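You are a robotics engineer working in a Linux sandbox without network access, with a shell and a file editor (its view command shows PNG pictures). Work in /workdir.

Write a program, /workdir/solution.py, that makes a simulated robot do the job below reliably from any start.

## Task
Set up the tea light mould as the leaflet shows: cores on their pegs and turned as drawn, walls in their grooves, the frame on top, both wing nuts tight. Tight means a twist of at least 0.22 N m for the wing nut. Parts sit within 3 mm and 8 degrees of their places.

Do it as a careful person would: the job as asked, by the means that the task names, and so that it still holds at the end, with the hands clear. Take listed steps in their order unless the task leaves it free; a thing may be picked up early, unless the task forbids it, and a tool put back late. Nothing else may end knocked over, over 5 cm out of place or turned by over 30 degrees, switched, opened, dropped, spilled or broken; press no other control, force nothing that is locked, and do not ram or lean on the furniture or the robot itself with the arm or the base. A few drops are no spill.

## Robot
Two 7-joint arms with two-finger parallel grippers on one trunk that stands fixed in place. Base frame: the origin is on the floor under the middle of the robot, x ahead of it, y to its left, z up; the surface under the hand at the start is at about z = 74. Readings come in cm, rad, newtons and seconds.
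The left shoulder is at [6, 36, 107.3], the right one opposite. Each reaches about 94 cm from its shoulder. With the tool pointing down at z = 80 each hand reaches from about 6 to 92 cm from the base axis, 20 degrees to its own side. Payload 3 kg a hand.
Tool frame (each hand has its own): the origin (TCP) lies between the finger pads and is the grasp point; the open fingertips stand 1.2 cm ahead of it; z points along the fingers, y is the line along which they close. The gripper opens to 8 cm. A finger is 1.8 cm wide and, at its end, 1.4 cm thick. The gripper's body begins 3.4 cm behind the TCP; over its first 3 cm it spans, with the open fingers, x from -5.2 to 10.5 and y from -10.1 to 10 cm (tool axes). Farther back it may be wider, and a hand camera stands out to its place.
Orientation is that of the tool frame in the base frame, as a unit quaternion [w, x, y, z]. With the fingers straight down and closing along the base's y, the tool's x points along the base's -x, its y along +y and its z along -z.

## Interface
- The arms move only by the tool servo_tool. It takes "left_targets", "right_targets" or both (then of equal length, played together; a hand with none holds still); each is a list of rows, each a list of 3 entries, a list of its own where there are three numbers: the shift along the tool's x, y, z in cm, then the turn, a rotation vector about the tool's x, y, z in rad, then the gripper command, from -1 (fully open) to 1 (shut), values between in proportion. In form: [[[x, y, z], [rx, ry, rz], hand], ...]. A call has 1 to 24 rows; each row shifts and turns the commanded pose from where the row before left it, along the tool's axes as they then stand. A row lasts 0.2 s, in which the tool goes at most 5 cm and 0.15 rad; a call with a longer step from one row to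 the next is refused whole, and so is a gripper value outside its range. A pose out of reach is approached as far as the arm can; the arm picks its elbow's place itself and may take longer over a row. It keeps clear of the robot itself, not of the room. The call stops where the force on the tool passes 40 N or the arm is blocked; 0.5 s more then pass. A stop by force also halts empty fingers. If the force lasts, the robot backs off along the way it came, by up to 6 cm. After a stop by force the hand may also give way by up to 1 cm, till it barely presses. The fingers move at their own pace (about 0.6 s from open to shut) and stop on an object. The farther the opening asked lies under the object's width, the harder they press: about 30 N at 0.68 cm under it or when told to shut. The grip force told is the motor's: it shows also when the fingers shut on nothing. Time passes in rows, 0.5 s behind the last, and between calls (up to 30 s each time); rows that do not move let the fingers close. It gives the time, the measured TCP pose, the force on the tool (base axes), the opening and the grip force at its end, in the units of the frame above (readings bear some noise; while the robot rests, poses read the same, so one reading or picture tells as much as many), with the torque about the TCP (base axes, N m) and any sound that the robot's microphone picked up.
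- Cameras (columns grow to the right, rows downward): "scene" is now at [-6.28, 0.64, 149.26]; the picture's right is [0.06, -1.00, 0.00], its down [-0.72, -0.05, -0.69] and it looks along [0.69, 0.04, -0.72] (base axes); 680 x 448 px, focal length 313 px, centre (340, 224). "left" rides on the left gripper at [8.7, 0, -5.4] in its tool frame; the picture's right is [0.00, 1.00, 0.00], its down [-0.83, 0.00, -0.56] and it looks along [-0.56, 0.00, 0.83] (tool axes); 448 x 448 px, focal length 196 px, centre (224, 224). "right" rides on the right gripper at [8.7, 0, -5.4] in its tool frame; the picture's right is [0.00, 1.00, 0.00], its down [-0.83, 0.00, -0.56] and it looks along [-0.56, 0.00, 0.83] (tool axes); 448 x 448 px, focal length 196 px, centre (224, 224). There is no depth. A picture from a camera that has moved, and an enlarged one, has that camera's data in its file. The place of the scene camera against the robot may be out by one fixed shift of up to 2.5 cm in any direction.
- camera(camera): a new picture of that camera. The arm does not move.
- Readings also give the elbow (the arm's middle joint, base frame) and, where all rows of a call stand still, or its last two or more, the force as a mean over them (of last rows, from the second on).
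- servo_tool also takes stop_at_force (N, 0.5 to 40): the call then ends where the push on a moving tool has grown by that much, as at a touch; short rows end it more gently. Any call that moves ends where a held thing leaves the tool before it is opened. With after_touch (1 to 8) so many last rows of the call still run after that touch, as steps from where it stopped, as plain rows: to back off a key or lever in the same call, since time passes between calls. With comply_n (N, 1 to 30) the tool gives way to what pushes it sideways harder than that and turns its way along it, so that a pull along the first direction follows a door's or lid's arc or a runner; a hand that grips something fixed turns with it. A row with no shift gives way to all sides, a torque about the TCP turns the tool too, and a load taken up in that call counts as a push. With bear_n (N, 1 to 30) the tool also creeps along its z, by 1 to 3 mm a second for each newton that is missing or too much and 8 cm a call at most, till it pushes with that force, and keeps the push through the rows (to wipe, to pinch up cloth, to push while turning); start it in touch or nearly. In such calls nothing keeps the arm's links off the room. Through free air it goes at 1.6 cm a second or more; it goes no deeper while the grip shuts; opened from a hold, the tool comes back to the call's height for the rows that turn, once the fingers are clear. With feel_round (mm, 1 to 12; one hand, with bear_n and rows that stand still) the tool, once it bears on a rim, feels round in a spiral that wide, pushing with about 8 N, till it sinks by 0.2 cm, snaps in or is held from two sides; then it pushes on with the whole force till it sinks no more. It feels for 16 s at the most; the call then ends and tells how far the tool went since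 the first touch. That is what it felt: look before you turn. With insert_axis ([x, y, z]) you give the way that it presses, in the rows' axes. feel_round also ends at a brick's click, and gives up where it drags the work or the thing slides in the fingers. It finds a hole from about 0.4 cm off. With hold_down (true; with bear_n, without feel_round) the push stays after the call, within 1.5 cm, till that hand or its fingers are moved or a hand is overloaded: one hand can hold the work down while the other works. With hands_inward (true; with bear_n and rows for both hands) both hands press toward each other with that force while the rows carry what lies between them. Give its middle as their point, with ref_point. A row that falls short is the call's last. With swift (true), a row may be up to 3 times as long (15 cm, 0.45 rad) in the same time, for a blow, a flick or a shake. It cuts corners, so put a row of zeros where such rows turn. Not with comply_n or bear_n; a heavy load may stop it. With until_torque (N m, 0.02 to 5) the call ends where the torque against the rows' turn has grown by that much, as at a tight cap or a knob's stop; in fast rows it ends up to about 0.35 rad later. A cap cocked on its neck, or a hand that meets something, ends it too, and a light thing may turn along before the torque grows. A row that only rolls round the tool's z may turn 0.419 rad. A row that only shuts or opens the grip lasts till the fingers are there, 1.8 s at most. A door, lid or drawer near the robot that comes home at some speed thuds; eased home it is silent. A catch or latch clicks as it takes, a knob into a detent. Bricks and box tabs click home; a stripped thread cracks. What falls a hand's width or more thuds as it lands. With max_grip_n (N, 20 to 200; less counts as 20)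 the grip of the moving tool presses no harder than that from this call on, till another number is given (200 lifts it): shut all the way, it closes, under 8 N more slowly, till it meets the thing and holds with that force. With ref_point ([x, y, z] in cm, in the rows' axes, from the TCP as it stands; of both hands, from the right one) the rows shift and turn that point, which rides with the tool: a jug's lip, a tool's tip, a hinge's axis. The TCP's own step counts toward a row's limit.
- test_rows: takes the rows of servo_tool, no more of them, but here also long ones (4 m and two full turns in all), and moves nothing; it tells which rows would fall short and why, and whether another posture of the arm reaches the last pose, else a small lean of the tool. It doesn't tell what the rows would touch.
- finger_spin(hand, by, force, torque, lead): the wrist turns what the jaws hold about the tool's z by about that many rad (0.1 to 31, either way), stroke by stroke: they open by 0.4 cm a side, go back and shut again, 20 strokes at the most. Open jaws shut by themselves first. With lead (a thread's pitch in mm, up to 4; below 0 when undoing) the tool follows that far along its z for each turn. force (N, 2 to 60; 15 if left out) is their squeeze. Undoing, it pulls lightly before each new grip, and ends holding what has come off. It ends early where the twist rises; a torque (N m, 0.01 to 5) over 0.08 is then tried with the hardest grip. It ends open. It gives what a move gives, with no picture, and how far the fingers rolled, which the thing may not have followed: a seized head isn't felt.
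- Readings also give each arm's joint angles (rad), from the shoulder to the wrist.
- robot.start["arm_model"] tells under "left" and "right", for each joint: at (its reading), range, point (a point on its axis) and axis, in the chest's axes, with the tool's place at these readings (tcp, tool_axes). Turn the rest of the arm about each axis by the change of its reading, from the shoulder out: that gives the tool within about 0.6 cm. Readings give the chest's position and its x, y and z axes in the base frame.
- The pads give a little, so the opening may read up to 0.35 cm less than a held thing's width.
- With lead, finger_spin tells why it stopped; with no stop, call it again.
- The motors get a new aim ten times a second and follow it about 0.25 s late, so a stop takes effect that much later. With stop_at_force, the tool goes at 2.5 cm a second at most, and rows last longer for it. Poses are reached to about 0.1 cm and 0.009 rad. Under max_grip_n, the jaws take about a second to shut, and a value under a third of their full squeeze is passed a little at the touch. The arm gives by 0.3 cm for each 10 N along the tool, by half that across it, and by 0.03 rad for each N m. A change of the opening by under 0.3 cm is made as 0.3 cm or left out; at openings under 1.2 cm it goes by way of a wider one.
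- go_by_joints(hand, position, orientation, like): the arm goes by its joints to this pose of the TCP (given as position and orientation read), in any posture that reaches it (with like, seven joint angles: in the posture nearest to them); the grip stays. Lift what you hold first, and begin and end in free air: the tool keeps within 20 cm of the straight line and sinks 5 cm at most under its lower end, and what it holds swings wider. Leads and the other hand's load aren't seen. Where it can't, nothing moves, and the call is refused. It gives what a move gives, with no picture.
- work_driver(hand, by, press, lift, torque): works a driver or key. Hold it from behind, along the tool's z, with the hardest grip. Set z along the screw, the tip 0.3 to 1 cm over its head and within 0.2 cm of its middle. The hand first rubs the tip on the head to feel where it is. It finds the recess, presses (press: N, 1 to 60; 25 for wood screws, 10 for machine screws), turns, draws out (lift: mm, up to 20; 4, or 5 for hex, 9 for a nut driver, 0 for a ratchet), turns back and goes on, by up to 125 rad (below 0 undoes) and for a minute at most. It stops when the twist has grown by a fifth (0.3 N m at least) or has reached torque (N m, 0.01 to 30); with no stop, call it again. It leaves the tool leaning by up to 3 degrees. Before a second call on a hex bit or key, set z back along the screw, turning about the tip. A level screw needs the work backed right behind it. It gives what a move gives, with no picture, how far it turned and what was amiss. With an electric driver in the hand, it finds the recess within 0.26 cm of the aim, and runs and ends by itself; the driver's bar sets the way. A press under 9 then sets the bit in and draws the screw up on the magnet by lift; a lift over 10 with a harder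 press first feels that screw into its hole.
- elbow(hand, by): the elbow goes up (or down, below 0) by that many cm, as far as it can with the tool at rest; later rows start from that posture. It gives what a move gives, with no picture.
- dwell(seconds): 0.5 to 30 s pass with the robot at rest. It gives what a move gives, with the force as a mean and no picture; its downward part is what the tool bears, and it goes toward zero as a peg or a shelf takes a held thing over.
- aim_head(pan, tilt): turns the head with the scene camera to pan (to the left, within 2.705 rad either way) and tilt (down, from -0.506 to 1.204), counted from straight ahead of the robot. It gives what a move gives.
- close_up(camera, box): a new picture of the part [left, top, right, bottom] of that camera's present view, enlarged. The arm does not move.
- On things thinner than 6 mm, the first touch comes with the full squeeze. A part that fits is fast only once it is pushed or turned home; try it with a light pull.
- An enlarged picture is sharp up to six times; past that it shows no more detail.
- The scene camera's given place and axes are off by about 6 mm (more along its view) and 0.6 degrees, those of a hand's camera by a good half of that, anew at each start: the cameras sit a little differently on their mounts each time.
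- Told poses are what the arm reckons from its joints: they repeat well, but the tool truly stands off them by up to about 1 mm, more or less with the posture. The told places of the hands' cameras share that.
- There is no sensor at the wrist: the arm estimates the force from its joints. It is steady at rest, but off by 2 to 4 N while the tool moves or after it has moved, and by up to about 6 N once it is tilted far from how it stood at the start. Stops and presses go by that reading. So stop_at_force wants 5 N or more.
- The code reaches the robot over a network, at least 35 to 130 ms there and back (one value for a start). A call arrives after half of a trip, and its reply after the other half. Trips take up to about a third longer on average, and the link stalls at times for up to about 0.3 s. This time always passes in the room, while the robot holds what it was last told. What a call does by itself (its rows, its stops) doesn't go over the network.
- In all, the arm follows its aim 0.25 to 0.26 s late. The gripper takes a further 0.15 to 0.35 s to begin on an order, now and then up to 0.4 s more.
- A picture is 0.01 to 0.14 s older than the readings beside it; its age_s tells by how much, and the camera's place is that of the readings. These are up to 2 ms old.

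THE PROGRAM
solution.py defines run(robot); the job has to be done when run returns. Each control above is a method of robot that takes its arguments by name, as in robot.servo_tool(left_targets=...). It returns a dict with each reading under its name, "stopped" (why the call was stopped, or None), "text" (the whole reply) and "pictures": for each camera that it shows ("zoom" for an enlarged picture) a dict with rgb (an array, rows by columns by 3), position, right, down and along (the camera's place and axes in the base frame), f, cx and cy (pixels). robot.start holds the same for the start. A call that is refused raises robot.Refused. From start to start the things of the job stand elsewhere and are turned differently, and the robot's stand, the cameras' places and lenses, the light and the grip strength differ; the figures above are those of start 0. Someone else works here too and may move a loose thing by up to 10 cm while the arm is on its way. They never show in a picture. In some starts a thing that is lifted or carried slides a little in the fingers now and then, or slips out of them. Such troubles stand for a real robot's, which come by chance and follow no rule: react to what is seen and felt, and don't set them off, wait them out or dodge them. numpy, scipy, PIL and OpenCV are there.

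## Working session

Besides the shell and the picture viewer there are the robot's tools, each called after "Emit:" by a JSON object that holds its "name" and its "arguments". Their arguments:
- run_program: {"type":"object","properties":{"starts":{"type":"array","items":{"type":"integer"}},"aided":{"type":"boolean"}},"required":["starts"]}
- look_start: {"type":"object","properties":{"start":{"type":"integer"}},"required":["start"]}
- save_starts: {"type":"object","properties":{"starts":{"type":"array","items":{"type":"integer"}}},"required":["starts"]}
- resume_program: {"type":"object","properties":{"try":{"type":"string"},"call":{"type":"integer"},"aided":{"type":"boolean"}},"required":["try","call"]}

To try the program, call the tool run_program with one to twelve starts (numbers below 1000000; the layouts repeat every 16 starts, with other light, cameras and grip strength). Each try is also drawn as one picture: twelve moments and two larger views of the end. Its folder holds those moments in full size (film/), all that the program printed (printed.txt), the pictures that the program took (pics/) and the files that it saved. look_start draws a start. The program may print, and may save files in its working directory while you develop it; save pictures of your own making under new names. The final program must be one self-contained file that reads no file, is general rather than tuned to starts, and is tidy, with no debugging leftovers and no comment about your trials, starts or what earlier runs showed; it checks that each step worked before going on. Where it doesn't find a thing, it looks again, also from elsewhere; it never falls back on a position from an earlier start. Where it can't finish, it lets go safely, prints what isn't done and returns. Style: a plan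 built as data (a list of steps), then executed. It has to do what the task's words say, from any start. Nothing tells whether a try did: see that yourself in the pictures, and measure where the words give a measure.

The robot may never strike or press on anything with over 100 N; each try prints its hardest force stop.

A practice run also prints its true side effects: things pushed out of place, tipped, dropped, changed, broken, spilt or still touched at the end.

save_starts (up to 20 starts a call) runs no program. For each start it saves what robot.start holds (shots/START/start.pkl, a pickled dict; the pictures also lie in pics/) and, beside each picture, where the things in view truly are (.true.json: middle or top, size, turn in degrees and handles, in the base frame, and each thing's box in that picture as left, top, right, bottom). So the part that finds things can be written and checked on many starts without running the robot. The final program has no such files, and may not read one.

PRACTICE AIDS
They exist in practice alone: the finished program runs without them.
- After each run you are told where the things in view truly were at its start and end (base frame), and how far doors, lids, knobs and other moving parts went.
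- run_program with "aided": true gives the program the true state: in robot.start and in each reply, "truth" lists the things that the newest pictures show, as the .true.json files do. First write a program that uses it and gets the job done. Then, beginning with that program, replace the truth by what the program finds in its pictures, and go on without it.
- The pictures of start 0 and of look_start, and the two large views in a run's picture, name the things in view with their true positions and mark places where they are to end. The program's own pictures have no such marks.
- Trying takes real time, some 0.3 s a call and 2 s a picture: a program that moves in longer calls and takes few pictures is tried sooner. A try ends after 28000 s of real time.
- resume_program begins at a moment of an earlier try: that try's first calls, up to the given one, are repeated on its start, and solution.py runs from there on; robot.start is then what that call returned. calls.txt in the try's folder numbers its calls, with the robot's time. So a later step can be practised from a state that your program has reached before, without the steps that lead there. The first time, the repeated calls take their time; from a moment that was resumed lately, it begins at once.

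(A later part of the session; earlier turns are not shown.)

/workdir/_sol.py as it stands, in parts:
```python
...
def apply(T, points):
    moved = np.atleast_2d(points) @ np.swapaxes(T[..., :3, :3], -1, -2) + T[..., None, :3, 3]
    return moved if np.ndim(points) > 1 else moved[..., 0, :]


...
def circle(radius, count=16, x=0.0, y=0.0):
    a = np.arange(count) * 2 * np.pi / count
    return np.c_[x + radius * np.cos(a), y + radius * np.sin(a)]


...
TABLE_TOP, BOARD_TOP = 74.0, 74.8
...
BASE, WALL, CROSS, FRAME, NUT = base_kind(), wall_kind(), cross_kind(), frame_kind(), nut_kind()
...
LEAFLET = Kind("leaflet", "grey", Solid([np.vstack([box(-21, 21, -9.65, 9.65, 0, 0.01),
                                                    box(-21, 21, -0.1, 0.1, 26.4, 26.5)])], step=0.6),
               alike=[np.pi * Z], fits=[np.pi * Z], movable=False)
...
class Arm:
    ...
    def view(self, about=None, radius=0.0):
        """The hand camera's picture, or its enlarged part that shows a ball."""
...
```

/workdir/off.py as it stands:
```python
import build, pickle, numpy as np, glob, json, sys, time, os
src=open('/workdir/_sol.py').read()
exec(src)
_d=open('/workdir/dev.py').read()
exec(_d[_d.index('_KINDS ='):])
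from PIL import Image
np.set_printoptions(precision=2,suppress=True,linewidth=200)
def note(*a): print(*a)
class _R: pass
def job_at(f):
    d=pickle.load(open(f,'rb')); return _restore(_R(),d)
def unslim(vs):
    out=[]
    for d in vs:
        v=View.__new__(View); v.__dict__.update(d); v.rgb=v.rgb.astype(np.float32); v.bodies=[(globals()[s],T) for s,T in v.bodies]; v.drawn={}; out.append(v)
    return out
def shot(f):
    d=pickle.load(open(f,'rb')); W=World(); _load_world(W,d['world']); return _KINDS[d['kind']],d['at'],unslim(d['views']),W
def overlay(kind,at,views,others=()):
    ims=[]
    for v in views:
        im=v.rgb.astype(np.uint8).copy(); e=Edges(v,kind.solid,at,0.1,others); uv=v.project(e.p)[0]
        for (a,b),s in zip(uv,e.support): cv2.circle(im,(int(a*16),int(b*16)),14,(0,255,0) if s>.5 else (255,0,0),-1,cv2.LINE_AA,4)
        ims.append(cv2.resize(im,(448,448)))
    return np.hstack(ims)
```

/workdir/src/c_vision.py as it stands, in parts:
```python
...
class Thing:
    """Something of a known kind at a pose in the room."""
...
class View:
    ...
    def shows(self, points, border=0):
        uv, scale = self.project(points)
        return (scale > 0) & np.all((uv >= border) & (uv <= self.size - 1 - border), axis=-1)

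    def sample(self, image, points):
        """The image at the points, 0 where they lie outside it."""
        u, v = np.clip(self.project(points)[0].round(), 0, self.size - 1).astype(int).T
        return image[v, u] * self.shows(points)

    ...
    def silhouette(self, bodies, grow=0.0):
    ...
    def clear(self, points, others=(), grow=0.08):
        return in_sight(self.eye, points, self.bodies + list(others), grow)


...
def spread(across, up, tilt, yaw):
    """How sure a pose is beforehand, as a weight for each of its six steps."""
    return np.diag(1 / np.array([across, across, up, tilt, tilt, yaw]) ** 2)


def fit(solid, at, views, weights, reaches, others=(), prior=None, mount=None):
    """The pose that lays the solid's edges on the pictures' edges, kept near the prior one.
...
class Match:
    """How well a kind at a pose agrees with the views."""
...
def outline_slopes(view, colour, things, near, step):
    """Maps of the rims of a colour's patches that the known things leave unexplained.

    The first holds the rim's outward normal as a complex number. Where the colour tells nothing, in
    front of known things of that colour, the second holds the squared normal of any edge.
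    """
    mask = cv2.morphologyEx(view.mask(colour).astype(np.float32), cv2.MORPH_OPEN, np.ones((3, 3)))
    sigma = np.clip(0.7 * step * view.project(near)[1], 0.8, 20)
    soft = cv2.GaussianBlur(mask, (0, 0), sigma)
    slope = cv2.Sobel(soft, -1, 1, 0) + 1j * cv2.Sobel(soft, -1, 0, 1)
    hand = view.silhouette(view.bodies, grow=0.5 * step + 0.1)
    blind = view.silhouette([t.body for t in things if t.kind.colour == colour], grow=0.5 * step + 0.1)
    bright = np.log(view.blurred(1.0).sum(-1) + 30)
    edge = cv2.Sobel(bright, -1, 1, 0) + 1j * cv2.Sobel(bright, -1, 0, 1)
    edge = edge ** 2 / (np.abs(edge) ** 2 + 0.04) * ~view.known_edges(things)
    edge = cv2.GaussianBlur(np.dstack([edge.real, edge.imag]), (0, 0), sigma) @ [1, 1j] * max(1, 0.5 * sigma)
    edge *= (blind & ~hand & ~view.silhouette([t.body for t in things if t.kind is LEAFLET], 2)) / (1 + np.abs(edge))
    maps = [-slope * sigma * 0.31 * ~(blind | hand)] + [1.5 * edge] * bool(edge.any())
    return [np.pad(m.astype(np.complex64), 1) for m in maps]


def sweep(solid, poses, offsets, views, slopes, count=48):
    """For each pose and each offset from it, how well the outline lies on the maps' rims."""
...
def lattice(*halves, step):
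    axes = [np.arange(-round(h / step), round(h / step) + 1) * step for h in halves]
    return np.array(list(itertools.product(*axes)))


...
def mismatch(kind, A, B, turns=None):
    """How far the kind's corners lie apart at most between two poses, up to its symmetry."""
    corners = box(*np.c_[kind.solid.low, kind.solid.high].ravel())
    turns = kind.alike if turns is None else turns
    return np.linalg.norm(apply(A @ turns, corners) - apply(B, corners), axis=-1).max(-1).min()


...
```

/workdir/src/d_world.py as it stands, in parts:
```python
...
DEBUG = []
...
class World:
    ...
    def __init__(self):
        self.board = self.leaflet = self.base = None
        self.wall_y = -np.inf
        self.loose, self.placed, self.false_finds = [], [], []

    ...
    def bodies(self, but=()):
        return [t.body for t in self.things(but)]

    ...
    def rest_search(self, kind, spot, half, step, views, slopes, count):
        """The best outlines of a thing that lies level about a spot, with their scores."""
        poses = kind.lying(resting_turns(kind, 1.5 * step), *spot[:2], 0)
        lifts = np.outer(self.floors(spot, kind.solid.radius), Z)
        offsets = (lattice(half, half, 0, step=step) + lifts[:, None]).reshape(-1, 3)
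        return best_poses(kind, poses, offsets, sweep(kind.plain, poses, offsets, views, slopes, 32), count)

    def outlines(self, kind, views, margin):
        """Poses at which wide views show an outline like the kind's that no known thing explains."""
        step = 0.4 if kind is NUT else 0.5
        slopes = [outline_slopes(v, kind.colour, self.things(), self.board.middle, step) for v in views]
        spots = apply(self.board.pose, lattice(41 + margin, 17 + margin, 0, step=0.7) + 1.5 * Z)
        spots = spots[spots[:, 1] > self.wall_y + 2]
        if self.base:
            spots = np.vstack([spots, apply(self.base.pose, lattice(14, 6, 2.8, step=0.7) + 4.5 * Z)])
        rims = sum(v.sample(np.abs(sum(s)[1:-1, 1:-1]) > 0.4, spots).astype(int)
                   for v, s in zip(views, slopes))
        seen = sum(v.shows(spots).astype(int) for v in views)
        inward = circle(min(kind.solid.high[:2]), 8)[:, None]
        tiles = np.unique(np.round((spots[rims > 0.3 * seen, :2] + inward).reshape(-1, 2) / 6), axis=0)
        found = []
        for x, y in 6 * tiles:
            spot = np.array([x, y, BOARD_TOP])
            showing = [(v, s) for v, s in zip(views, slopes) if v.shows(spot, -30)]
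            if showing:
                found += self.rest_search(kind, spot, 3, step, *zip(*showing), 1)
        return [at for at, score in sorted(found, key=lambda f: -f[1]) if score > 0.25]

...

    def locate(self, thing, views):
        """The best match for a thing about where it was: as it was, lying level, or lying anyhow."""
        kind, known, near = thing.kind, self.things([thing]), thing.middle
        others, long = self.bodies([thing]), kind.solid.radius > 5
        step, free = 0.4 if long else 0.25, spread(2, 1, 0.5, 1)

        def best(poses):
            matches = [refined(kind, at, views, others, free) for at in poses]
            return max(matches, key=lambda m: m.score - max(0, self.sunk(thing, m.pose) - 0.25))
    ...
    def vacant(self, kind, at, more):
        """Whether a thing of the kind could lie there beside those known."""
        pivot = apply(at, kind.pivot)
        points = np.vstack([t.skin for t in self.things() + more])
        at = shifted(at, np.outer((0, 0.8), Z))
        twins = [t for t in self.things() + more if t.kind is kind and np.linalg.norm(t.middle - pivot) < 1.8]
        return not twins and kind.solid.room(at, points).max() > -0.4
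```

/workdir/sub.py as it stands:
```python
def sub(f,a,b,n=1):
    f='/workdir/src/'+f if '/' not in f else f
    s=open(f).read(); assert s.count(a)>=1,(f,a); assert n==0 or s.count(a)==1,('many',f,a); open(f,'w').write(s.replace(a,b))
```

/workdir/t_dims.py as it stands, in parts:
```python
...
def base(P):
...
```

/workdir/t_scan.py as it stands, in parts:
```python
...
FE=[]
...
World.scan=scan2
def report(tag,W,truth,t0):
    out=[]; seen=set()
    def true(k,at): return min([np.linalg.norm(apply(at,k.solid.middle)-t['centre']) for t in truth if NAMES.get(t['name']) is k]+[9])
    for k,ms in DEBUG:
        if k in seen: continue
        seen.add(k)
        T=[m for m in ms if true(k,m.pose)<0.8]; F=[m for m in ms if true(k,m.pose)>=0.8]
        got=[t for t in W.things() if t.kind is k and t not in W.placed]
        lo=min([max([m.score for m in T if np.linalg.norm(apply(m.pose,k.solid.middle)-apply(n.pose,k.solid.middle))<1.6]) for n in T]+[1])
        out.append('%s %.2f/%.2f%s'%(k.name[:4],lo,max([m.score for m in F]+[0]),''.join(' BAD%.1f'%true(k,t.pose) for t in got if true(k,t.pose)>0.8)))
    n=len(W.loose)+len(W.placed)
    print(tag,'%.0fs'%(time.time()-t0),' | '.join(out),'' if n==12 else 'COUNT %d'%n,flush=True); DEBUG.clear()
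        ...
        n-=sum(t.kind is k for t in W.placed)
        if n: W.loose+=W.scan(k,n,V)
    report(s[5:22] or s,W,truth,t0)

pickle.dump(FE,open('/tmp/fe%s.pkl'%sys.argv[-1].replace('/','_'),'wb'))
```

```bash
cd /workdir && python3 - <<'E'
from sub import sub
s=open('src/d_world.py').read()
a=s.index('    def outlines(self'); b=s.index('    def locate(self')
s=s[:a]+'''    def outlines(self, kind, views, slopes, margin):
        """Poses at which wide views show an outline like the kind's, the clearest first."""
        spots = apply(self.board.pose, lattice(41 + margin, 17 + margin, 0, step=0.7) + 1.5 * Z)
        spots = spots[spots[:, 1] > self.wall_y + 2]
        if self.base:
            spots = np.vstack([spots, apply(self.base.pose, lattice(14, 6, 2.8, step=0.7) + 4.5 * Z)])
        rims = sum(v.sample(np.abs(sum(s)[1:-1, 1:-1]) > 0.4, spots).astype(int)
                   for v, s in zip(views, slopes))
        seen = sum(v.shows(spots).astype(int) for v in views)
        inward = circle(min(kind.solid.high[:2]), 8)[:, None]
        tiles = np.unique(np.round((spots[rims > 0.3 * seen, :2] + inward).reshape(-1, 2) / 6), axis=0)
        found = []
        for x, y in 6 * tiles:
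            spot = np.array([x, y, BOARD_TOP])
            showing = [(v, s) for v, s in zip(views, slopes) if v.shows(spot, -30)]
            if showing:
                found += self.rest_search(kind, spot, 3, 0.4 if kind is NUT else 0.5, *zip(*showing), 1)
        return [at for at, score in sorted(found, key=lambda f: -f[1]) if score > 0.25]

    def merit(self, kind, at, views, slopes):
        """How well wide views bear out a thing at the pose; less where closer looks found none."""
        others, skin = self.bodies(), apply(at, kind.plain.skin)
        shown = sum(np.mean(v.shows(skin) & v.clear(skin, others)) for v in views)
        rims = sweep(kind.plain, at[None], np.zeros((1, 3)), views, slopes)[0, 0]
        misses = sum(t.kind is kind and np.linalg.norm(t.middle - apply(at, kind.pivot)) < 2.5
                     for t in self.not_found)
        return Match(kind, at, views, others).edges * rims / (shown + 0.8) * 0.6 ** misses

    def scan(self, kind, count, views, margin, before=()):
        """Up to so many things of the kind that wide views show and the known ones leave unexplained.

        One of those that were there before is kept if it is found where it was.
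        """
        slopes = [outline_slopes(v, kind.colour, self.things(), self.board.middle, 0.45) for v in views]
        found = [(1.5 * self.merit(kind, t.pose, views, slopes), t) for t in before]
        for at in self.outlines(kind, views, slopes, margin):
            new = all(mismatch(kind, at, t.pose) > 1.2 for _, t in found)
            if len(found) < 2 * count + 10 and new and self.vacant(kind, at, []):
                at = fit(kind.plain, at, views, spread(1, 0.1, 0.01, 1), (0.6, 0.45, 0.3), self.bodies())
                found.append((self.merit(kind, at, views, slopes), Thing(kind, at)))
        things = []
        DEBUG.append((kind, found))
        for merit, thing in sorted(found, key=lambda f: -f[0]):
            if merit > 0.03 and len(things) < count and self.vacant(kind, thing.pose, things):
                things.append(thing)
        return things

'''+s[b:]
s=s.replace("self.false_finds = [], [], []","self.not_found = [], [], []")
open('src/d_world.py','w').write(s)
sub('c_vision.py','''    blind = view.silhouette([t.body for t in things if t.kind.colour == colour], grow=0.5 * step + 0.1)
''','''    hand |= view.silhouette([t.body for t in things if t.kind is LEAFLET and colour == "grey"], grow=1.5)
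    blind = view.silhouette([t.body for t in things if t.kind.colour == colour], grow=0.5 * step + 0.1)
''')
sub('c_vision.py','''    edge *= (blind & ~hand & ~view.silhouette([t.body for t in things if t.kind is LEAFLET], 2)) / (1 + np.abs(edge))
''','''    edge *= (blind & ~hand) / (1 + np.abs(edge))
''')
s=open('t_scan.py').read()
s=s[:s.index('FE=[]')]+s[s.index('def report('):s.index("\npickle.dump(FE")]
s=s.replace("        seen.add(k)\n","        seen.add(k)\n        for m,t in ms: t.score=m\n        ms=[t for m,t in ms]\n").replace("<0.8]; F=[m for m in ms if true(k,m.pose)>=0.8]","<1.4]; F=[m for m in ms if true(k,m.pose)>=3]").replace("true(k,t.pose)>0.8","true(k,t.pose)>1.4").replace("W.scan(k,n,V)","W.scan(k,n,V,12)")
open('t_scan.py','w').write(s)
E
export OMP_NUM_THREADS=1 OPENBLAS_NUM_THREADS=1; (python3 t_scan.py runs/*/o*survey.pkl 0 1 2 3 4 5 6 > /tmp/a.txt 2>&1 & python3 t_scan.py 7 8 9 10 11 12 13 14 15 > /tmp/b.txt 2>&1; wait); cat /tmp/a.txt /tmp/b.txt | sed 's/0\././g'
```

```text
025_start4/o013_s 13s wing .17/.15 
027_start4/o012_s 9s wing .16/.28 BAD9.0 
027_start4/o014_s 10s wing .18/.09 
027_start4/o016_s 8s wing .25/.21 
0 19s moul .19/.11 | star .25/.00 | hear .27/.01 | hexa .30/.00 | cros .26/.10 | clam .24/.10 | groo .34/.20 | wing .27/.10 
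1 18s moul .30/.08 | star .28/.00 | hear .37/.00 | hexa .32/.00 | cros .26/.09 | clam .43/.21 | groo .36/.21 | wing .35/.16 
2 18s moul .24/.08 | star .33/.00 | hear .39/.00 | hexa .46/.00 | cros .37/.09 | clam .47/.24 | groo .34/.22 | wing .26/.23 
3 19s moul .22/.08 | star .22/.00 | hear .42/.01 | hexa .40/.00 | cros .38/.05 | clam .48/.14 | groo .35/.15 | wing .35/.23 
4 20s moul .22/.08 | star .29/.00 | hear .45/.00 | hexa .40/.00 | cros .24/.13 | clam .49/.10 | groo .40/.20 | wing .31/.17 
5 19s moul .34/.12 | star .20/.03 | hear .34/.02 | hexa .44/.00 | cros .40/.00 | clam .46/.22 | groo .32/.16 | wing .39/.15 
6 18s moul .39/.12 | star .39/.00 | hear .41/.00 | hexa .43/.04 | cros .41/.07 | clam .46/.13 | groo .46/.21 | wing .35/.20 
7 19s moul .23/.10 | star .44/.00 | hear .40/.00 | hexa .44/.00 | cros .28/.07 | clam .48/.15 | groo .46/.18 | wing .30/.15 
8 20s moul .34/.10 | star .31/.00 | hear .51/.10 | hexa .47/.00 | cros .36/.11 | clam .48/.14 | groo .46/.25 | wing .39/.12 
9 18s moul .26/.10 | star .44/.00 | hear .44/.00 | hexa .30/.00 | cros .40/.12 | clam .45/.13 | groo .44/.21 | wing .38/.13 
10 19s moul .24/.08 | star .27/.00 | hear .47/.00 | hexa .47/.05 | cros .25/.06 | clam .33/.16 | groo .32/.15 | wing .35/.12 
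11 18s moul .36/.14 | star .22/.00 | hear .51/.00 | hexa .47/.00 | cros .36/.07 | clam .48/.13 | groo .34/.22 | wing .32/.09 
12 18s moul .37/.13 | star .29/.00 | hear .51/.00 | hexa .39/.00 | cros .43/.08 | clam .48/.21 | groo .46/.17 | wing .35/.09 
13 20s moul .31/.08 | star .33/.00 | hear .34/.00 | hexa .43/.00 | cros .25/.10 | clam .44/.11 | groo .23/.15 | wing .38/.11 
14 19s moul .41/.16 | star .27/.00 | hear .32/.00 | hexa .34/.00 | cros .19/.07 | clam .42/.11 | groo .39/.25 | wing .27/.25 
15 19s moul .30/.08 | star .25/.00 | hear .45/.00 | hexa .53/.00 | cros .38/.09 | clam .47/.22 | groo .43/.23 | wing .32/.23 
```

```bash
cd /workdir && ls && wc -l src/*.py
```

```text
_sol.py
build.py
corr3.pkl
d1.py
d2.py
d3.py
d4.py
dev.py
dev_cp.py
dev_ik.py
dev_nut.py
dev_run.py
dims.py
dv.py
lib0.py
mkcp.py
mont.py
off.py
pics
runs
shots
solution.py
src
start0
sub.py
survey
t1.py
t_dims.py
t_dims2.py
t_g.py
t_ik.py
t_loc.py
t_plan.py
t_scan.py
t_survey.py
tab.py
vt.py
   218 src/a_geometry.py
   251 src/b_parts.py
   357 src/c_vision.py
   215 src/d_world.py
   233 src/e_arm.py
   331 src/f_planner.py
   447 src/g_job.py
    63 src/y_plan.py
  2115 total
```

```bash
cd /workdir && cat src/a_geometry.py src/b_parts.py
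```

```text
import contextlib
import itertools

import cv2
import numpy as np
from scipy.spatial import ConvexHull, cKDTree
from scipy.spatial.transform import Rotation

# ---------------------------------------------------------------- poses (cm, rad)

X, Y, Z = np.eye(3)
CHANCE = np.random.default_rng(1)


def unit(v):
    v = np.asarray(v, float)
    return v / np.maximum(np.linalg.norm(v, axis=-1, keepdims=True), 1e-12)


def turn(vector):
    return Rotation.from_rotvec(vector).as_matrix()


def turn_vector(R):
    return Rotation.from_matrix(R).as_rotvec()


def pose(p=(0, 0, 0), R=np.eye(3)):
    """A 4 x 4 pose, or a stack of them."""
    T = np.zeros(np.broadcast_shapes(np.shape(p)[:-1], np.shape(R)[:-2]) + (4, 4))
    T[..., :3, :3], T[..., :3, 3], T[..., 3, 3] = R, p, 1
    return T


def inverse(T):
    R = np.swapaxes(T[..., :3, :3], -1, -2)
    return pose(-(R @ T[..., :3, 3:])[..., 0], R)


def apply(T, points):
    moved = np.atleast_2d(points) @ np.swapaxes(T[..., :3, :3], -1, -2) + T[..., None, :3, 3]
    return moved if np.ndim(points) > 1 else moved[..., 0, :]


def shifted(T, by):
    return pose(T[..., :3, 3] + by, T[..., :3, :3])


def backed(T, by):
    """T drawn back along its own z."""
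    return shifted(T, -by * T[..., :3, 2])


def nudged(T, step):
    """T shifted by step[:3] and turned about its own origin by step[3:], in the outer axes."""
    return pose(T[:3, 3] + step[:3], turn(step[3:]) @ T[:3, :3])


def difference(A, B):
    """The step that nudges B into A."""
    return np.r_[A[:3, 3] - B[:3, 3], turn_vector(A[:3, :3] @ B[:3, :3].T)]


def apart(A, B):
    """Distance and angle between two poses."""
    step = difference(A, B)
    return np.linalg.norm(step[:3]), np.linalg.norm(step[3:])


def between(A, B, step, angle):
    """Poses on the straight way from A to B, without A, at most a step and an angle apart."""
    way = difference(B, A)
    count = int(max(1, np.ceil(np.linalg.norm(way[:3]) / step), np.ceil(np.linalg.norm(way[3:]) / angle)))
    return [nudged(A, way * k / count) for k in range(1, count + 1)]


def swing(a, b):
    """The least turn that takes direction a into direction b."""
    return Rotation.align_vectors([b], [a])[0].as_matrix()


def distinct(rotations, symmetries, angle):
    """Indices of those rotations that differ by the angle from all before, up to the symmetries."""
    keep, left = [], np.ones(len(rotations), bool)
    for i, R in enumerate(rotations):
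        if left[i]:
            keep.append(i)
            trace = np.einsum("nij,sij->ns", rotations, R @ symmetries).max(1)
            left &= trace < 1 + 2 * np.cos(angle)
    return keep


# ---------------------------------------------------------------- solids


def box(x0, x1, y0, y1, z0, z1):
    return np.array(list(itertools.product((x0, x1), (y0, y1), (z0, z1))), float)


def prism(outline, *heights):
    return np.array([(x, y, z) for x, y in outline for z in heights], float)


def circle(radius, count=16, x=0.0, y=0.0):
    a = np.arange(count) * 2 * np.pi / count
    return np.c_[x + radius * np.cos(a), y + radius * np.sin(a)]


def rounded(x0, x1, y0, y1, r):
    centres = itertools.product((x0 + r, x1 - r), (y0 + r, y1 - r))
    return np.vstack([circle(r, 12, x, y) for x, y in centres])


def mirrored(pieces, *axes):
    for axis in axes:
        pieces = pieces + [p * (1 - 2 * axis) for p in pieces]
    return pieces


def spaced(a, b, step):
    count = max(1, int(round(np.linalg.norm(b - a) / step)))
    return a + np.outer((np.arange(count) + 0.5) / count, b - a)


def thinned(points, cell):
    """One point out of each cell of a grid, the first that lies in it."""
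    return points[np.unique(np.floor(points / cell), axis=0, return_index=True)[1]]


class Solid:
    """A union of convex pieces, with points along the edges that a camera can see.

    marks are closed outlines drawn on a face, given as (corners, the face's normal).
    """

    def __init__(self, pieces, marks=(), bevel=0.0, step=0.25):
        hulls = [ConvexHull(piece) for piece in pieces]
        self.pieces = [h.points[h.vertices] for h in hulls]
        self.planes = [np.unique(h.equations.round(6), axis=0) for h in hulls]
        self.corners = np.vstack(self.pieces)
        self.low, self.high = self.corners.min(0), self.corners.max(0)
        self.middle = (self.low + self.high) / 2
        self.radius = np.linalg.norm(self.corners - self.middle, axis=1).max()
        rows = []
        for h in hulls:
            for i, neighbours in enumerate(h.neighbors):
                for j in neighbours[neighbours > i]:
                    n1, n2 = h.equations[i, :3], h.equations[j, :3]
                    if n1 @ n2 < 0.9999:
                        a, b = h.points[np.intersect1d(h.simplices[i], h.simplices[j])]
                        cut = bevel * (max(abs(n1[2]), abs(n2[2])) > 0.99)
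                        rows += [np.r_[p, unit(b - a), n1, n2, cut] for p in spaced(a, b, step)]
        rows = np.array(rows)
        out = np.ones(len(rows), bool)
        for n in (rows[:, 6:9], rows[:, 9:12]):
            out &= self.distance(rows[:, :3] + 0.02 * n) > 0.005
        rows = list(rows[out])
        for corners, n in marks:
            for a, b in zip(corners, np.roll(corners, 1, axis=0)):
                rows += [np.r_[p, unit(b - a), n, n, -1] for p in spaced(a, b, step)]
        rows = np.array(rows)
        self.p, self.t, self.n1, self.n2 = np.split(rows[:, :12], 4, axis=1)
        self.bevel = np.maximum(rows[:, 12], 0)
        self.marked = rows[:, 12] < 0
        self.sharp = (np.sum(self.n1 * self.n2, axis=1) < 0.5) | self.marked
        faces = [spaced(p, c, 4 * step) for h in hulls for a, b, c in h.points[h.simplices]
                 for p in spaced(a, b, 4 * step)]
        skin = np.vstack([thinned(np.vstack([self.corners, self.p]), 1.5 * step),
                          thinned(np.vstack(faces), 4 * step)])
        self.skin = skin[self.distance(skin) > -0.01]

    def distance(self, points):
        """A lower bound of the distance from the solid, below zero inside."""
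        return np.min([(points @ q[:, :3].T + q[:, 3]).max(-1) for q in self.planes], axis=0)

    def room(self, poses, points, most=3.0):
        """How far the solid stays from the points at each of the poses, up to a limit."""
        room = np.full(len(poses), most)
        if len(poses):
            middles = apply(poses, self.middle)
            low, high = middles.min(0) - self.radius - most, middles.max(0) + self.radius + most
            points = points[np.all((points > low) & (points < high), axis=1)].astype(np.float32)
        for first in range(0, len(poses), 100):
            local = apply(inverse(poses[first:first + 100]).astype(np.float32), points)
            near = np.ones(local.shape[:2], bool)
            for k in range(3):
                near &= (local[..., k] > self.low[k] - most) & (local[..., k] < self.high[k] + most)
            np.minimum.at(room, first + np.nonzero(near)[0], self.distance(local[near]))
        return room

    def hides(self, eye, points, grow=0.0):
        """Which of the points lie behind the solid, seen from the eye."""
        hidden = np.zeros(len(points), bool)
        for q in self.planes:
            start = q[:, :3] @ eye + q[:, 3] - grow
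            rate = (points - eye) @ q[:, :3].T
            cut = -start / np.where(np.abs(rate) < 1e-9, 1e-9, rate)
            enter = np.where(rate <= -1e-9, cut, 0).max(1)
            leave = np.where(rate > -1e-9, cut, 1).min(1)
            hidden |= np.maximum(enter, 0) < np.minimum(leave, 1)
        return hidden

    def edges(self, eye):
        """The edges in sight: points, outward normals, and which are outline and which marks."""
        sight = unit(eye - self.p)
        a, b = np.sum(self.n1 * sight, axis=1), np.sum(self.n2 * sight, axis=1)
        outline = (a > 0) != (b > 0)
        keep = outline | (self.sharp & (np.minimum(a, b) > 0.1))
        keep &= np.abs(np.sum(self.t * sight, axis=1)) < 0.97
        keep[keep] = ~self.hides(eye, self.p[keep], -0.01)
        p, t, n1, n2, cut = (v[keep] for v in (self.p, self.t, self.n1, self.n2, self.bevel))
        outline = outline[keep]
        m = unit(np.cross(t, sight[keep]))
        m *= np.where(np.sum(m * (n1 + n2), axis=1) < 0, -1, 1)[:, None]
        least = np.minimum(np.sum(m * n1, axis=1), np.sum(m * n2, axis=1))
        p = p - cut[:, None] * np.where(outline[:, None], m * least[:, None], (n1 + n2) / 2)
        return p, m, outline, self.marked[keep]

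# ---------------------------------------------------------------- the hand (tool axes)

FINGER = Solid([
    box(-0.9, 0.9, 0, 1.42, -0.7, 1.2),
    np.vstack([box(-0.9, 0.9, 0, 1.42, -0.8, -0.7), box(-1.05, 1.05, 1.0, 2.5, -2.6, -2.5)]),
    box(-1.05, 1.05, 1.0, 2.5, -3.6, -2.5),
], step=0.3)
PALM = Solid([
    box(-2, 2, -10.1, 10.1, -10.7, -3.45),
    box(-5.25, -2, -1.3, 1.3, -8.3, -4.55),
    np.array([(x, y, z) for x, z in ((10.7, -7), (9.2, -5.05), (7, -6.55), (8.95, -8.35))
              for y in (-1.3, 1.3)]),
    box(2, 9, -0.8, 0.8, -10, -7.3),
    prism(circle(4.6, 8), -16, -10),
    prism(circle(3, 8, 4.3, 4.3), -14.6, -10.5),
], step=0.8)
PAD_SIDE, PAD_BACK, PAD_TIP = 0.9, -0.7, 1.05
FULL_GAP = 8.0
DOWN = turn(np.pi * Y)


def finger_poses(tool, gap):
    half = np.multiply.outer(np.asarray(gap) / 2, Y)
    return [tool @ pose(half), tool @ pose(-half, turn(np.pi * Z))]


# ---------------------------------------------------------------- the parts

TABLE_TOP, BOARD_TOP = 74.0, 74.8
BASE_TOP, FRAME_TOP, STUD_TOP, STUD_X = 1.6, 6.6, 8.0, 11.95
PITCH = 0.1


def grasps(axis, centre, width, patch, depths, slides=(0,), cost=0.0):
    """(tool pose, width, cost) for each way to close along the axis on two opposite patches.

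    patch holds their half sizes, along the part's z and across it.
    """
    axis, centre = np.asarray(axis, float), np.asarray(centre, float)
    up = Z if abs(axis[2]) < 0.5 else Y
    across = np.cross(axis, up)
    spots = np.array([centre + a * patch[0] * up + b * patch[1] * across
                      for a in np.linspace(-1, 1, 21) for b in np.linspace(-1, 1, 21)])
    found = []
    for angle in np.radians(np.arange(0, 360, 15)):
        back = np.cos(angle) * up + np.sin(angle) * across
        rim = min(patch[0] / (abs(np.cos(angle)) + 1e-6), patch[1] / (abs(np.sin(angle)) + 1e-6))
        R = np.c_[np.cross(back, axis), axis, -back]
        for depth, slide in itertools.product(depths, sorted({*slides, *np.negative(slides)})):
            tool = pose(centre + (rim - depth) * back + slide * R[:, 0], R)
            x, _, z = apply(inverse(tool), spots).T
            hold = np.minimum(PAD_SIDE - np.abs(x), np.minimum(PAD_TIP - z, z - PAD_BACK)).max()
            if hold > 0.3:
                price = cost + 3 * (0.9 - hold) + 0.4 * (max(depths) - depth) + 0.3 * abs(slide)
                found += [(tool, width, price), (tool @ pose(R=turn(np.pi * Z)), width, price)]
    return found


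class Kind:
    """A sort of thing: its shape and colour, how it may lie and how it may be held.

    alike are the turns about its pivot that leave its outline as it is, and fits those of them
    that also leave it fit for its place. plain is its shape without what is sunk or slender.
    """

    def __init__(self, name, colour, solid, holds=(), alike=(), fits=(), pivot=None, plain=None,
                 movable=True, shiny=False):
        self.name, self.colour, self.solid, self.shiny = name, colour, solid, shiny
        self.plain = solid if plain is None else Solid([plain])
        self.pivot = solid.middle if pivot is None else np.asarray(pivot, float)
        self.alike, self.fits = self.group(alike), self.group(fits)
        self.variants = self.alike[distinct(self.alike[:, :3, :3], self.fits[:, :3, :3], 0.1)]
        self.rests = self.stable_rests() if movable else [np.eye(3)]
        if holds:
            tools, widths, costs = (np.array(v) for v in zip(*holds))
            free = PALM.room(tools, solid.skin, 0.5) > 0.3
            for T in finger_poses(tools, widths + 0.5):
                free &= FINGER.room(T, solid.skin, 0.5) > 0
            self.grasps, self.widths, self.costs = tools[free], widths[free], costs[free]
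            turns = np.vstack([R @ self.alike[:, :3, :3] for R in self.rests])
            turns = turns[np.unique(turns[:, 2].round(2), axis=0, return_index=True)[1]]
            self.set_downs = sorted(turns, key=self.upset)

    def upset(self, R):
        """The angle by which a turn leaves it off upright."""
        return np.arccos(np.clip((R @ self.fits[:, :3, :3])[:, 2, 2].max(), -1, 1))

    def group(self, generators):
        members = np.eye(3)[None]
        for vector in generators:
            count = round(2 * np.pi / np.linalg.norm(vector))
            members = np.concatenate([turn(k * vector) @ members for k in range(count)])
        return pose(self.pivot, members) @ pose(-self.pivot)

    def stable_rests(self):
        """The turns with which it stays lying on a level top, upright first."""
        solid = self.solid
        inner = np.random.default_rng(0).uniform(solid.low, solid.high, (20000, 3))
        weight = inner[solid.distance(inner) < 0].mean(0)
        faces = np.unique(ConvexHull(solid.corners).equations.round(4), axis=0)
        depth = -(faces[:, :3] @ weight + faces[:, 3])
        ups = []
        for i in np.argsort(faces[:, 2]):
            leans = unit(faces[i, :3] + 0.08 * np.pad(circle(1, 8), ((0, 0), (0, 1)))
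                         @ swing(Z, faces[i, :3]).T)
            under = np.argmax(leans @ faces[:, :3].T / depth, axis=1)
            new = all((self.alike[:, :3, :3] @ up @ -faces[i, :3]).max() < 0.99 for up in ups)
            if new and np.all(faces[under, :3] @ faces[i, :3] > 0.999):
                ups.append(-unit(faces[i, :3]))
        return [swing(up, Z) for up in ups]

    def lying(self, rotations, x, y, floor):
        """Poses with these turns, the pivot over x, y and the lowest point on the floor."""
        poses = pose(R=rotations) @ pose(-self.pivot)
        lift = floor - apply(poses, self.solid.corners)[..., 2].min(-1)
        return shifted(poses, np.stack(np.broadcast_arrays(x, y, lift), -1))


def base_kind():
    plate = rounded(-13.5, 13.5, -5.38, 5.38, 0.55)
    end = np.vstack([plate[plate[:, 0] > 0], [(10.58, 5.38), (10.58, -5.38)]])
    stud = np.vstack([prism(circle(0.3, 16, STUD_X), 1.4, STUD_TOP - 0.18),
                      prism(circle(0.21, 16, STUD_X), STUD_TOP)])
    peg = np.vstack([box(-0.4, 0.4, -0.4, 0.4, 1.4, 2.4), box(-0.35, 0.35, -0.35, 0.35, 1.5, 2.6)])
    pieces = [prism(plate, 0, 1.1), box(-12.5, 12.5, -2.44, 2.44, 0.9, BASE_TOP)]
    pieces += mirrored([box(-12.5, 12.5, 3.765, 5.38, 0.1, BASE_TOP)], Y)
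    pieces += mirrored([prism(end, 0.1, BASE_TOP), stud], X) + [peg + x * X for x in (-6, 0, 6)]
    stripe = prism([(-4.5, -4.3), (4.5, -4.3), (4.5, -5.1), (-4.5, -5.1)], BASE_TOP)
    solid = Solid(pieces, [(stripe, Z)], bevel=0.05)
    return Kind("mould base", "grey", solid, alike=[np.pi * Z], plain=prism(plate, 0, BASE_TOP),
                movable=False)


def core_kind(name, colour, pieces, bites, alike, fits):
    """bites are (direction in degrees, cost) of the lines along which the jaws may close."""
    socket = prism([(-0.44, -0.44), (0.44, -0.44), (0.44, 0.44), (-0.44, 0.44)], 0)
    solid = Solid([prism(p, 0, 2.7) for p in pieces], [(socket, -Z)], bevel=0.06, step=0.15)
    holds = []
    for degrees, cost in bites:
        R = turn(np.radians(degrees) * Z)
        along, across, _ = (solid.corners @ R).T
        ends = [across[along > along.max() - 0.03], across[along < along.min() + 0.03]]
        middle = (max(e.min() for e in ends) + min(e.max() for e in ends)) / 2
        centre = R @ [(along.max() + along.min()) / 2, middle, 1.35]
        patch = (1.35, max(0.05, min(np.ptp(e) for e in ends) / 2))
        holds += grasps(R[:, 0], centre, np.ptp(along), patch, (-0.45, 0, 0.6, 1.1), (0, 0.4), cost)
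    return Kind(name, colour, solid, holds, alike + [np.pi * Y], fits, pivot=(0, 0, 1.35))


def star_kind():
    ray = np.array([(0.07, 1.726), (0.595, 0.82), (0.3, -0.3)])
    ray = np.vstack(mirrored([ray], X[:2]))
    pieces = [ray @ turn(0.4 * np.pi * k * Z)[:2, :2] for k in range(5)]
    bites = [(90 + 72 * k, 0) for k in range(5)] + [(72 * k, 2.5) for k in range(5)]
    return core_kind("star core", "yellow", pieces, bites, [0.4 * np.pi * Z], [])


def heart_kind():
    lobe = np.array([(0.03, -1.58), (0.69, -1.08), (1.18, -0.56), (1.5, -0.06), (1.62, 0.29),
                     (1.66, 0.5), (1.62, 0.96), (1.56, 1.11), (1.3, 1.43), (0.93, 1.58),
                     (0.71, 1.58), (0.52, 1.52), (0.19, 1.3), (-0.01, 1.06), (-0.03, -1.58)])
    bites = [(0, 0), (90, 0.5), (45, 2.5), (135, 2.5)]
    return core_kind("heart core", "pink", mirrored([lobe], X[:2]), bites, [], [])


def hexagon_kind():
    bites = [(30 + 60 * k, 0) for k in range(3)] + [(60 * k, 2.5) for k in range(3)]
    return core_kind("hexagon core", "green", [circle(1.69, 6)], bites, [np.pi / 3 * Z], [np.pi * Z])


def wall_kind():
    cuts = [-10.5] + [x + side for x in (-9, -3, 3, 9) for side in (-0.55, 0.55)] + [10.5]
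    pieces = [box(-10.5, 10.5, -0.6, 0.2, 0, 4.5)]
    pieces += [box(a, b, -0.6, 0.6, 0, 4.5) for a, b in zip(cuts[::2], cuts[1::2])]
    holds = grasps(Y, (0, 0, 2.25), 1.2, (2.25, 2), (-0.3, 0.05, 0.8), (0, 1.2))
    holds += grasps(Z, (0, 0, 2.25), 4.5, (0.6, 2), (-0.2, 0.3), cost=1)
    for x in (-6, 6):
        holds += grasps(Y, (x, 0, 2.25), 1.2, (2.25, 2), (-0.3, 0.05, 0.8), cost=3)
        holds += grasps(Z, (x, 0, 2.25), 4.5, (0.6, 2), (-0.2, 0.3), cost=3)
    return Kind("grooved wall", "grey", Solid(pieces, bevel=0.05), holds, [np.pi * Z, np.pi * Y],
                [np.pi * Y], plain=np.vstack(pieces))


def cross_kind():
    solid = Solid([box(-0.5, 0.5, -2.85, 2.85, 0, 4)], bevel=0.06, step=0.15)
    holds = grasps(X, (0, 0, 2), 1.0, (2, 2.85), (-0.45, -0.15, 0.6), (0, 0.8, 1.4))
    for z in (0.7, 2, 3.3):
        holds += grasps(Y, (0, 0, z), 5.7, (0.7, 0.5), (-0.6, -0.3, 0.1, 0.6), (0, 0.5), cost=1.5)
    for y in (-2, 0, 2):
        holds += grasps(Z, (0, y, 2), 4.0, (0.8, 0.5), (-0.6, -0.3, 0.1), (0, 0.5), cost=2)
    flips = [np.pi * Z, np.pi * X]
    return Kind("cross wall", "blue", solid, holds, flips, flips)


def frame_kind():
    end = rounded(0, 10.5, -3.68, 3.68, 0.3)
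    end = np.vstack([end[end[:, 0] > 1], [(8.52, 3.68), (8.52, -3.68)]])
    pieces = mirrored([box(-10, 10, 2.51, 3.68, 0, 1)], Y)
    pieces += mirrored([prism(end, 0, 1), prism(rounded(8.7, 13.2, -1.65, 1.65, 0.3), 0, 1)], X)
    holes = [(prism(circle(0.43, 12, x), z), n) for x in (-STUD_X, STUD_X) for z, n in ((0, -Z), (1, Z))]
    holds = []
    for x, side in itertools.product((0, -3, 3, -6, 6), (0, -1, 1)):
        width, cost = (1.2, 1.0) if side else (7.4, 0.0)
        holds += grasps(Y, (x, 3.1 * side, 0.5), width, (0.5, 1), (-0.3,), cost=cost + 0.4 * abs(x))
    flips = [np.pi * Z, np.pi * X]
    return Kind("clamp frame", "grey", Solid(pieces, holes, bevel=0.05), holds, flips, flips)


def nut_kind():
    wing = [(0.7, 0.22), (1.2, 0.4), (1.89, 1.29), (1.83, 1.88), (1.4, 2.05), (0.92, 1.78), (0.58, 1)]
    wing = np.array([(x, y, z) for x, z in wing for y in (-0.18, 0.18)])
    hub = prism(circle(0.755, 24), 0, 1) @ turn(np.pi / 24 * Z)
    bore = [(prism(circle(0.34, 16), z), n) for z, n in ((0, -Z), (1, Z))]
    solid = Solid([hub] + mirrored([wing], X), bore, bevel=0.04, step=0.1)
    holds = grasps(X, (0, 0, 1.55), 3.72, (0.25, 0.18), (-0.45, -0.2, 0.1), (0, 0.4))
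    holds += grasps(Z, (0, 0, 0.88), 1.76, (0.45, 0.3), (-0.3, -0.1, 0.1), cost=6)
    for x in (-1.5, 1.5):
        holds += grasps(Y, (x, 0, 1.5), 0.36, (0.4, 0.3), (-0.5, -0.2), (0, 0.4), cost=7)
    kind = Kind("wing nut", "grey", solid, holds, [np.pi * Z], [np.pi * Z], shiny=True)
    kind.set_downs = kind.set_downs[:1]
    return kind


def tip_pinches(at):
    """Grasps on the wing tips of a lying nut, with the fingers just off its floor.

    The first finger to touch may roll the nut, so the pads also cover a tip that has sunk.
    """
    tips = apply(at, np.array([(-1.89, 0, 1.33), (1.89, 0, 1.33)]))
    floor, axis = apply(at, NUT.solid.corners)[:, 2].min(), unit(at[:3, 0] * (1, 1, 0))
    tips = np.vstack([tips, np.minimum(tips, (np.inf, np.inf, floor + 0.4))])
    found = []
    for side, pitch in itertools.product((axis, -axis), np.arange(-0.8, 0.85, 0.1)):
        R = turn(pitch * side) @ np.c_[np.cross(Z, side), side, -Z]
        height = floor + 0.1 - (FINGER.pieces[0] @ R[2]).min()
        spots = np.r_[tips.mean(0)[:2], height] + np.outer(np.linspace(-1, 1, 41), np.cross(Z, side))
        x, _, z = np.moveaxis((tips - spots[:, None]) @ R, -1, 0)
        aside = PAD_SIDE - np.abs(x).max(-1)
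        hold = np.minimum(aside - 0.1, FINGER.high[2] - z.max(-1)) + 0.1 * aside
        if hold.max() > 0.05 and abs(at[2, 0]) < 0.35:
            found.append((inverse(at) @ pose(spots[hold.argmax()], R), 3.68, 5 * (0.45 - hold.max())))
    return found


BASE, WALL, CROSS, FRAME, NUT = base_kind(), wall_kind(), cross_kind(), frame_kind(), nut_kind()
STAR, HEART, HEXAGON = star_kind(), heart_kind(), hexagon_kind()
BOARD = Kind("work board", "purple", Solid([box(-41, 41, -17, 17, 0, 0.8)], step=1.0),
             alike=[np.pi * Z], fits=[np.pi * Z], movable=False)
LEAFLET = Kind("leaflet", "grey", Solid([np.vstack([box(-21, 21, -9.65, 9.65, 0, 0.01),
                                                    box(-21, 21, -0.1, 0.1, 26.4, 26.5)])], step=0.6),
               alike=[np.pi * Z], fits=[np.pi * Z], movable=False)
```

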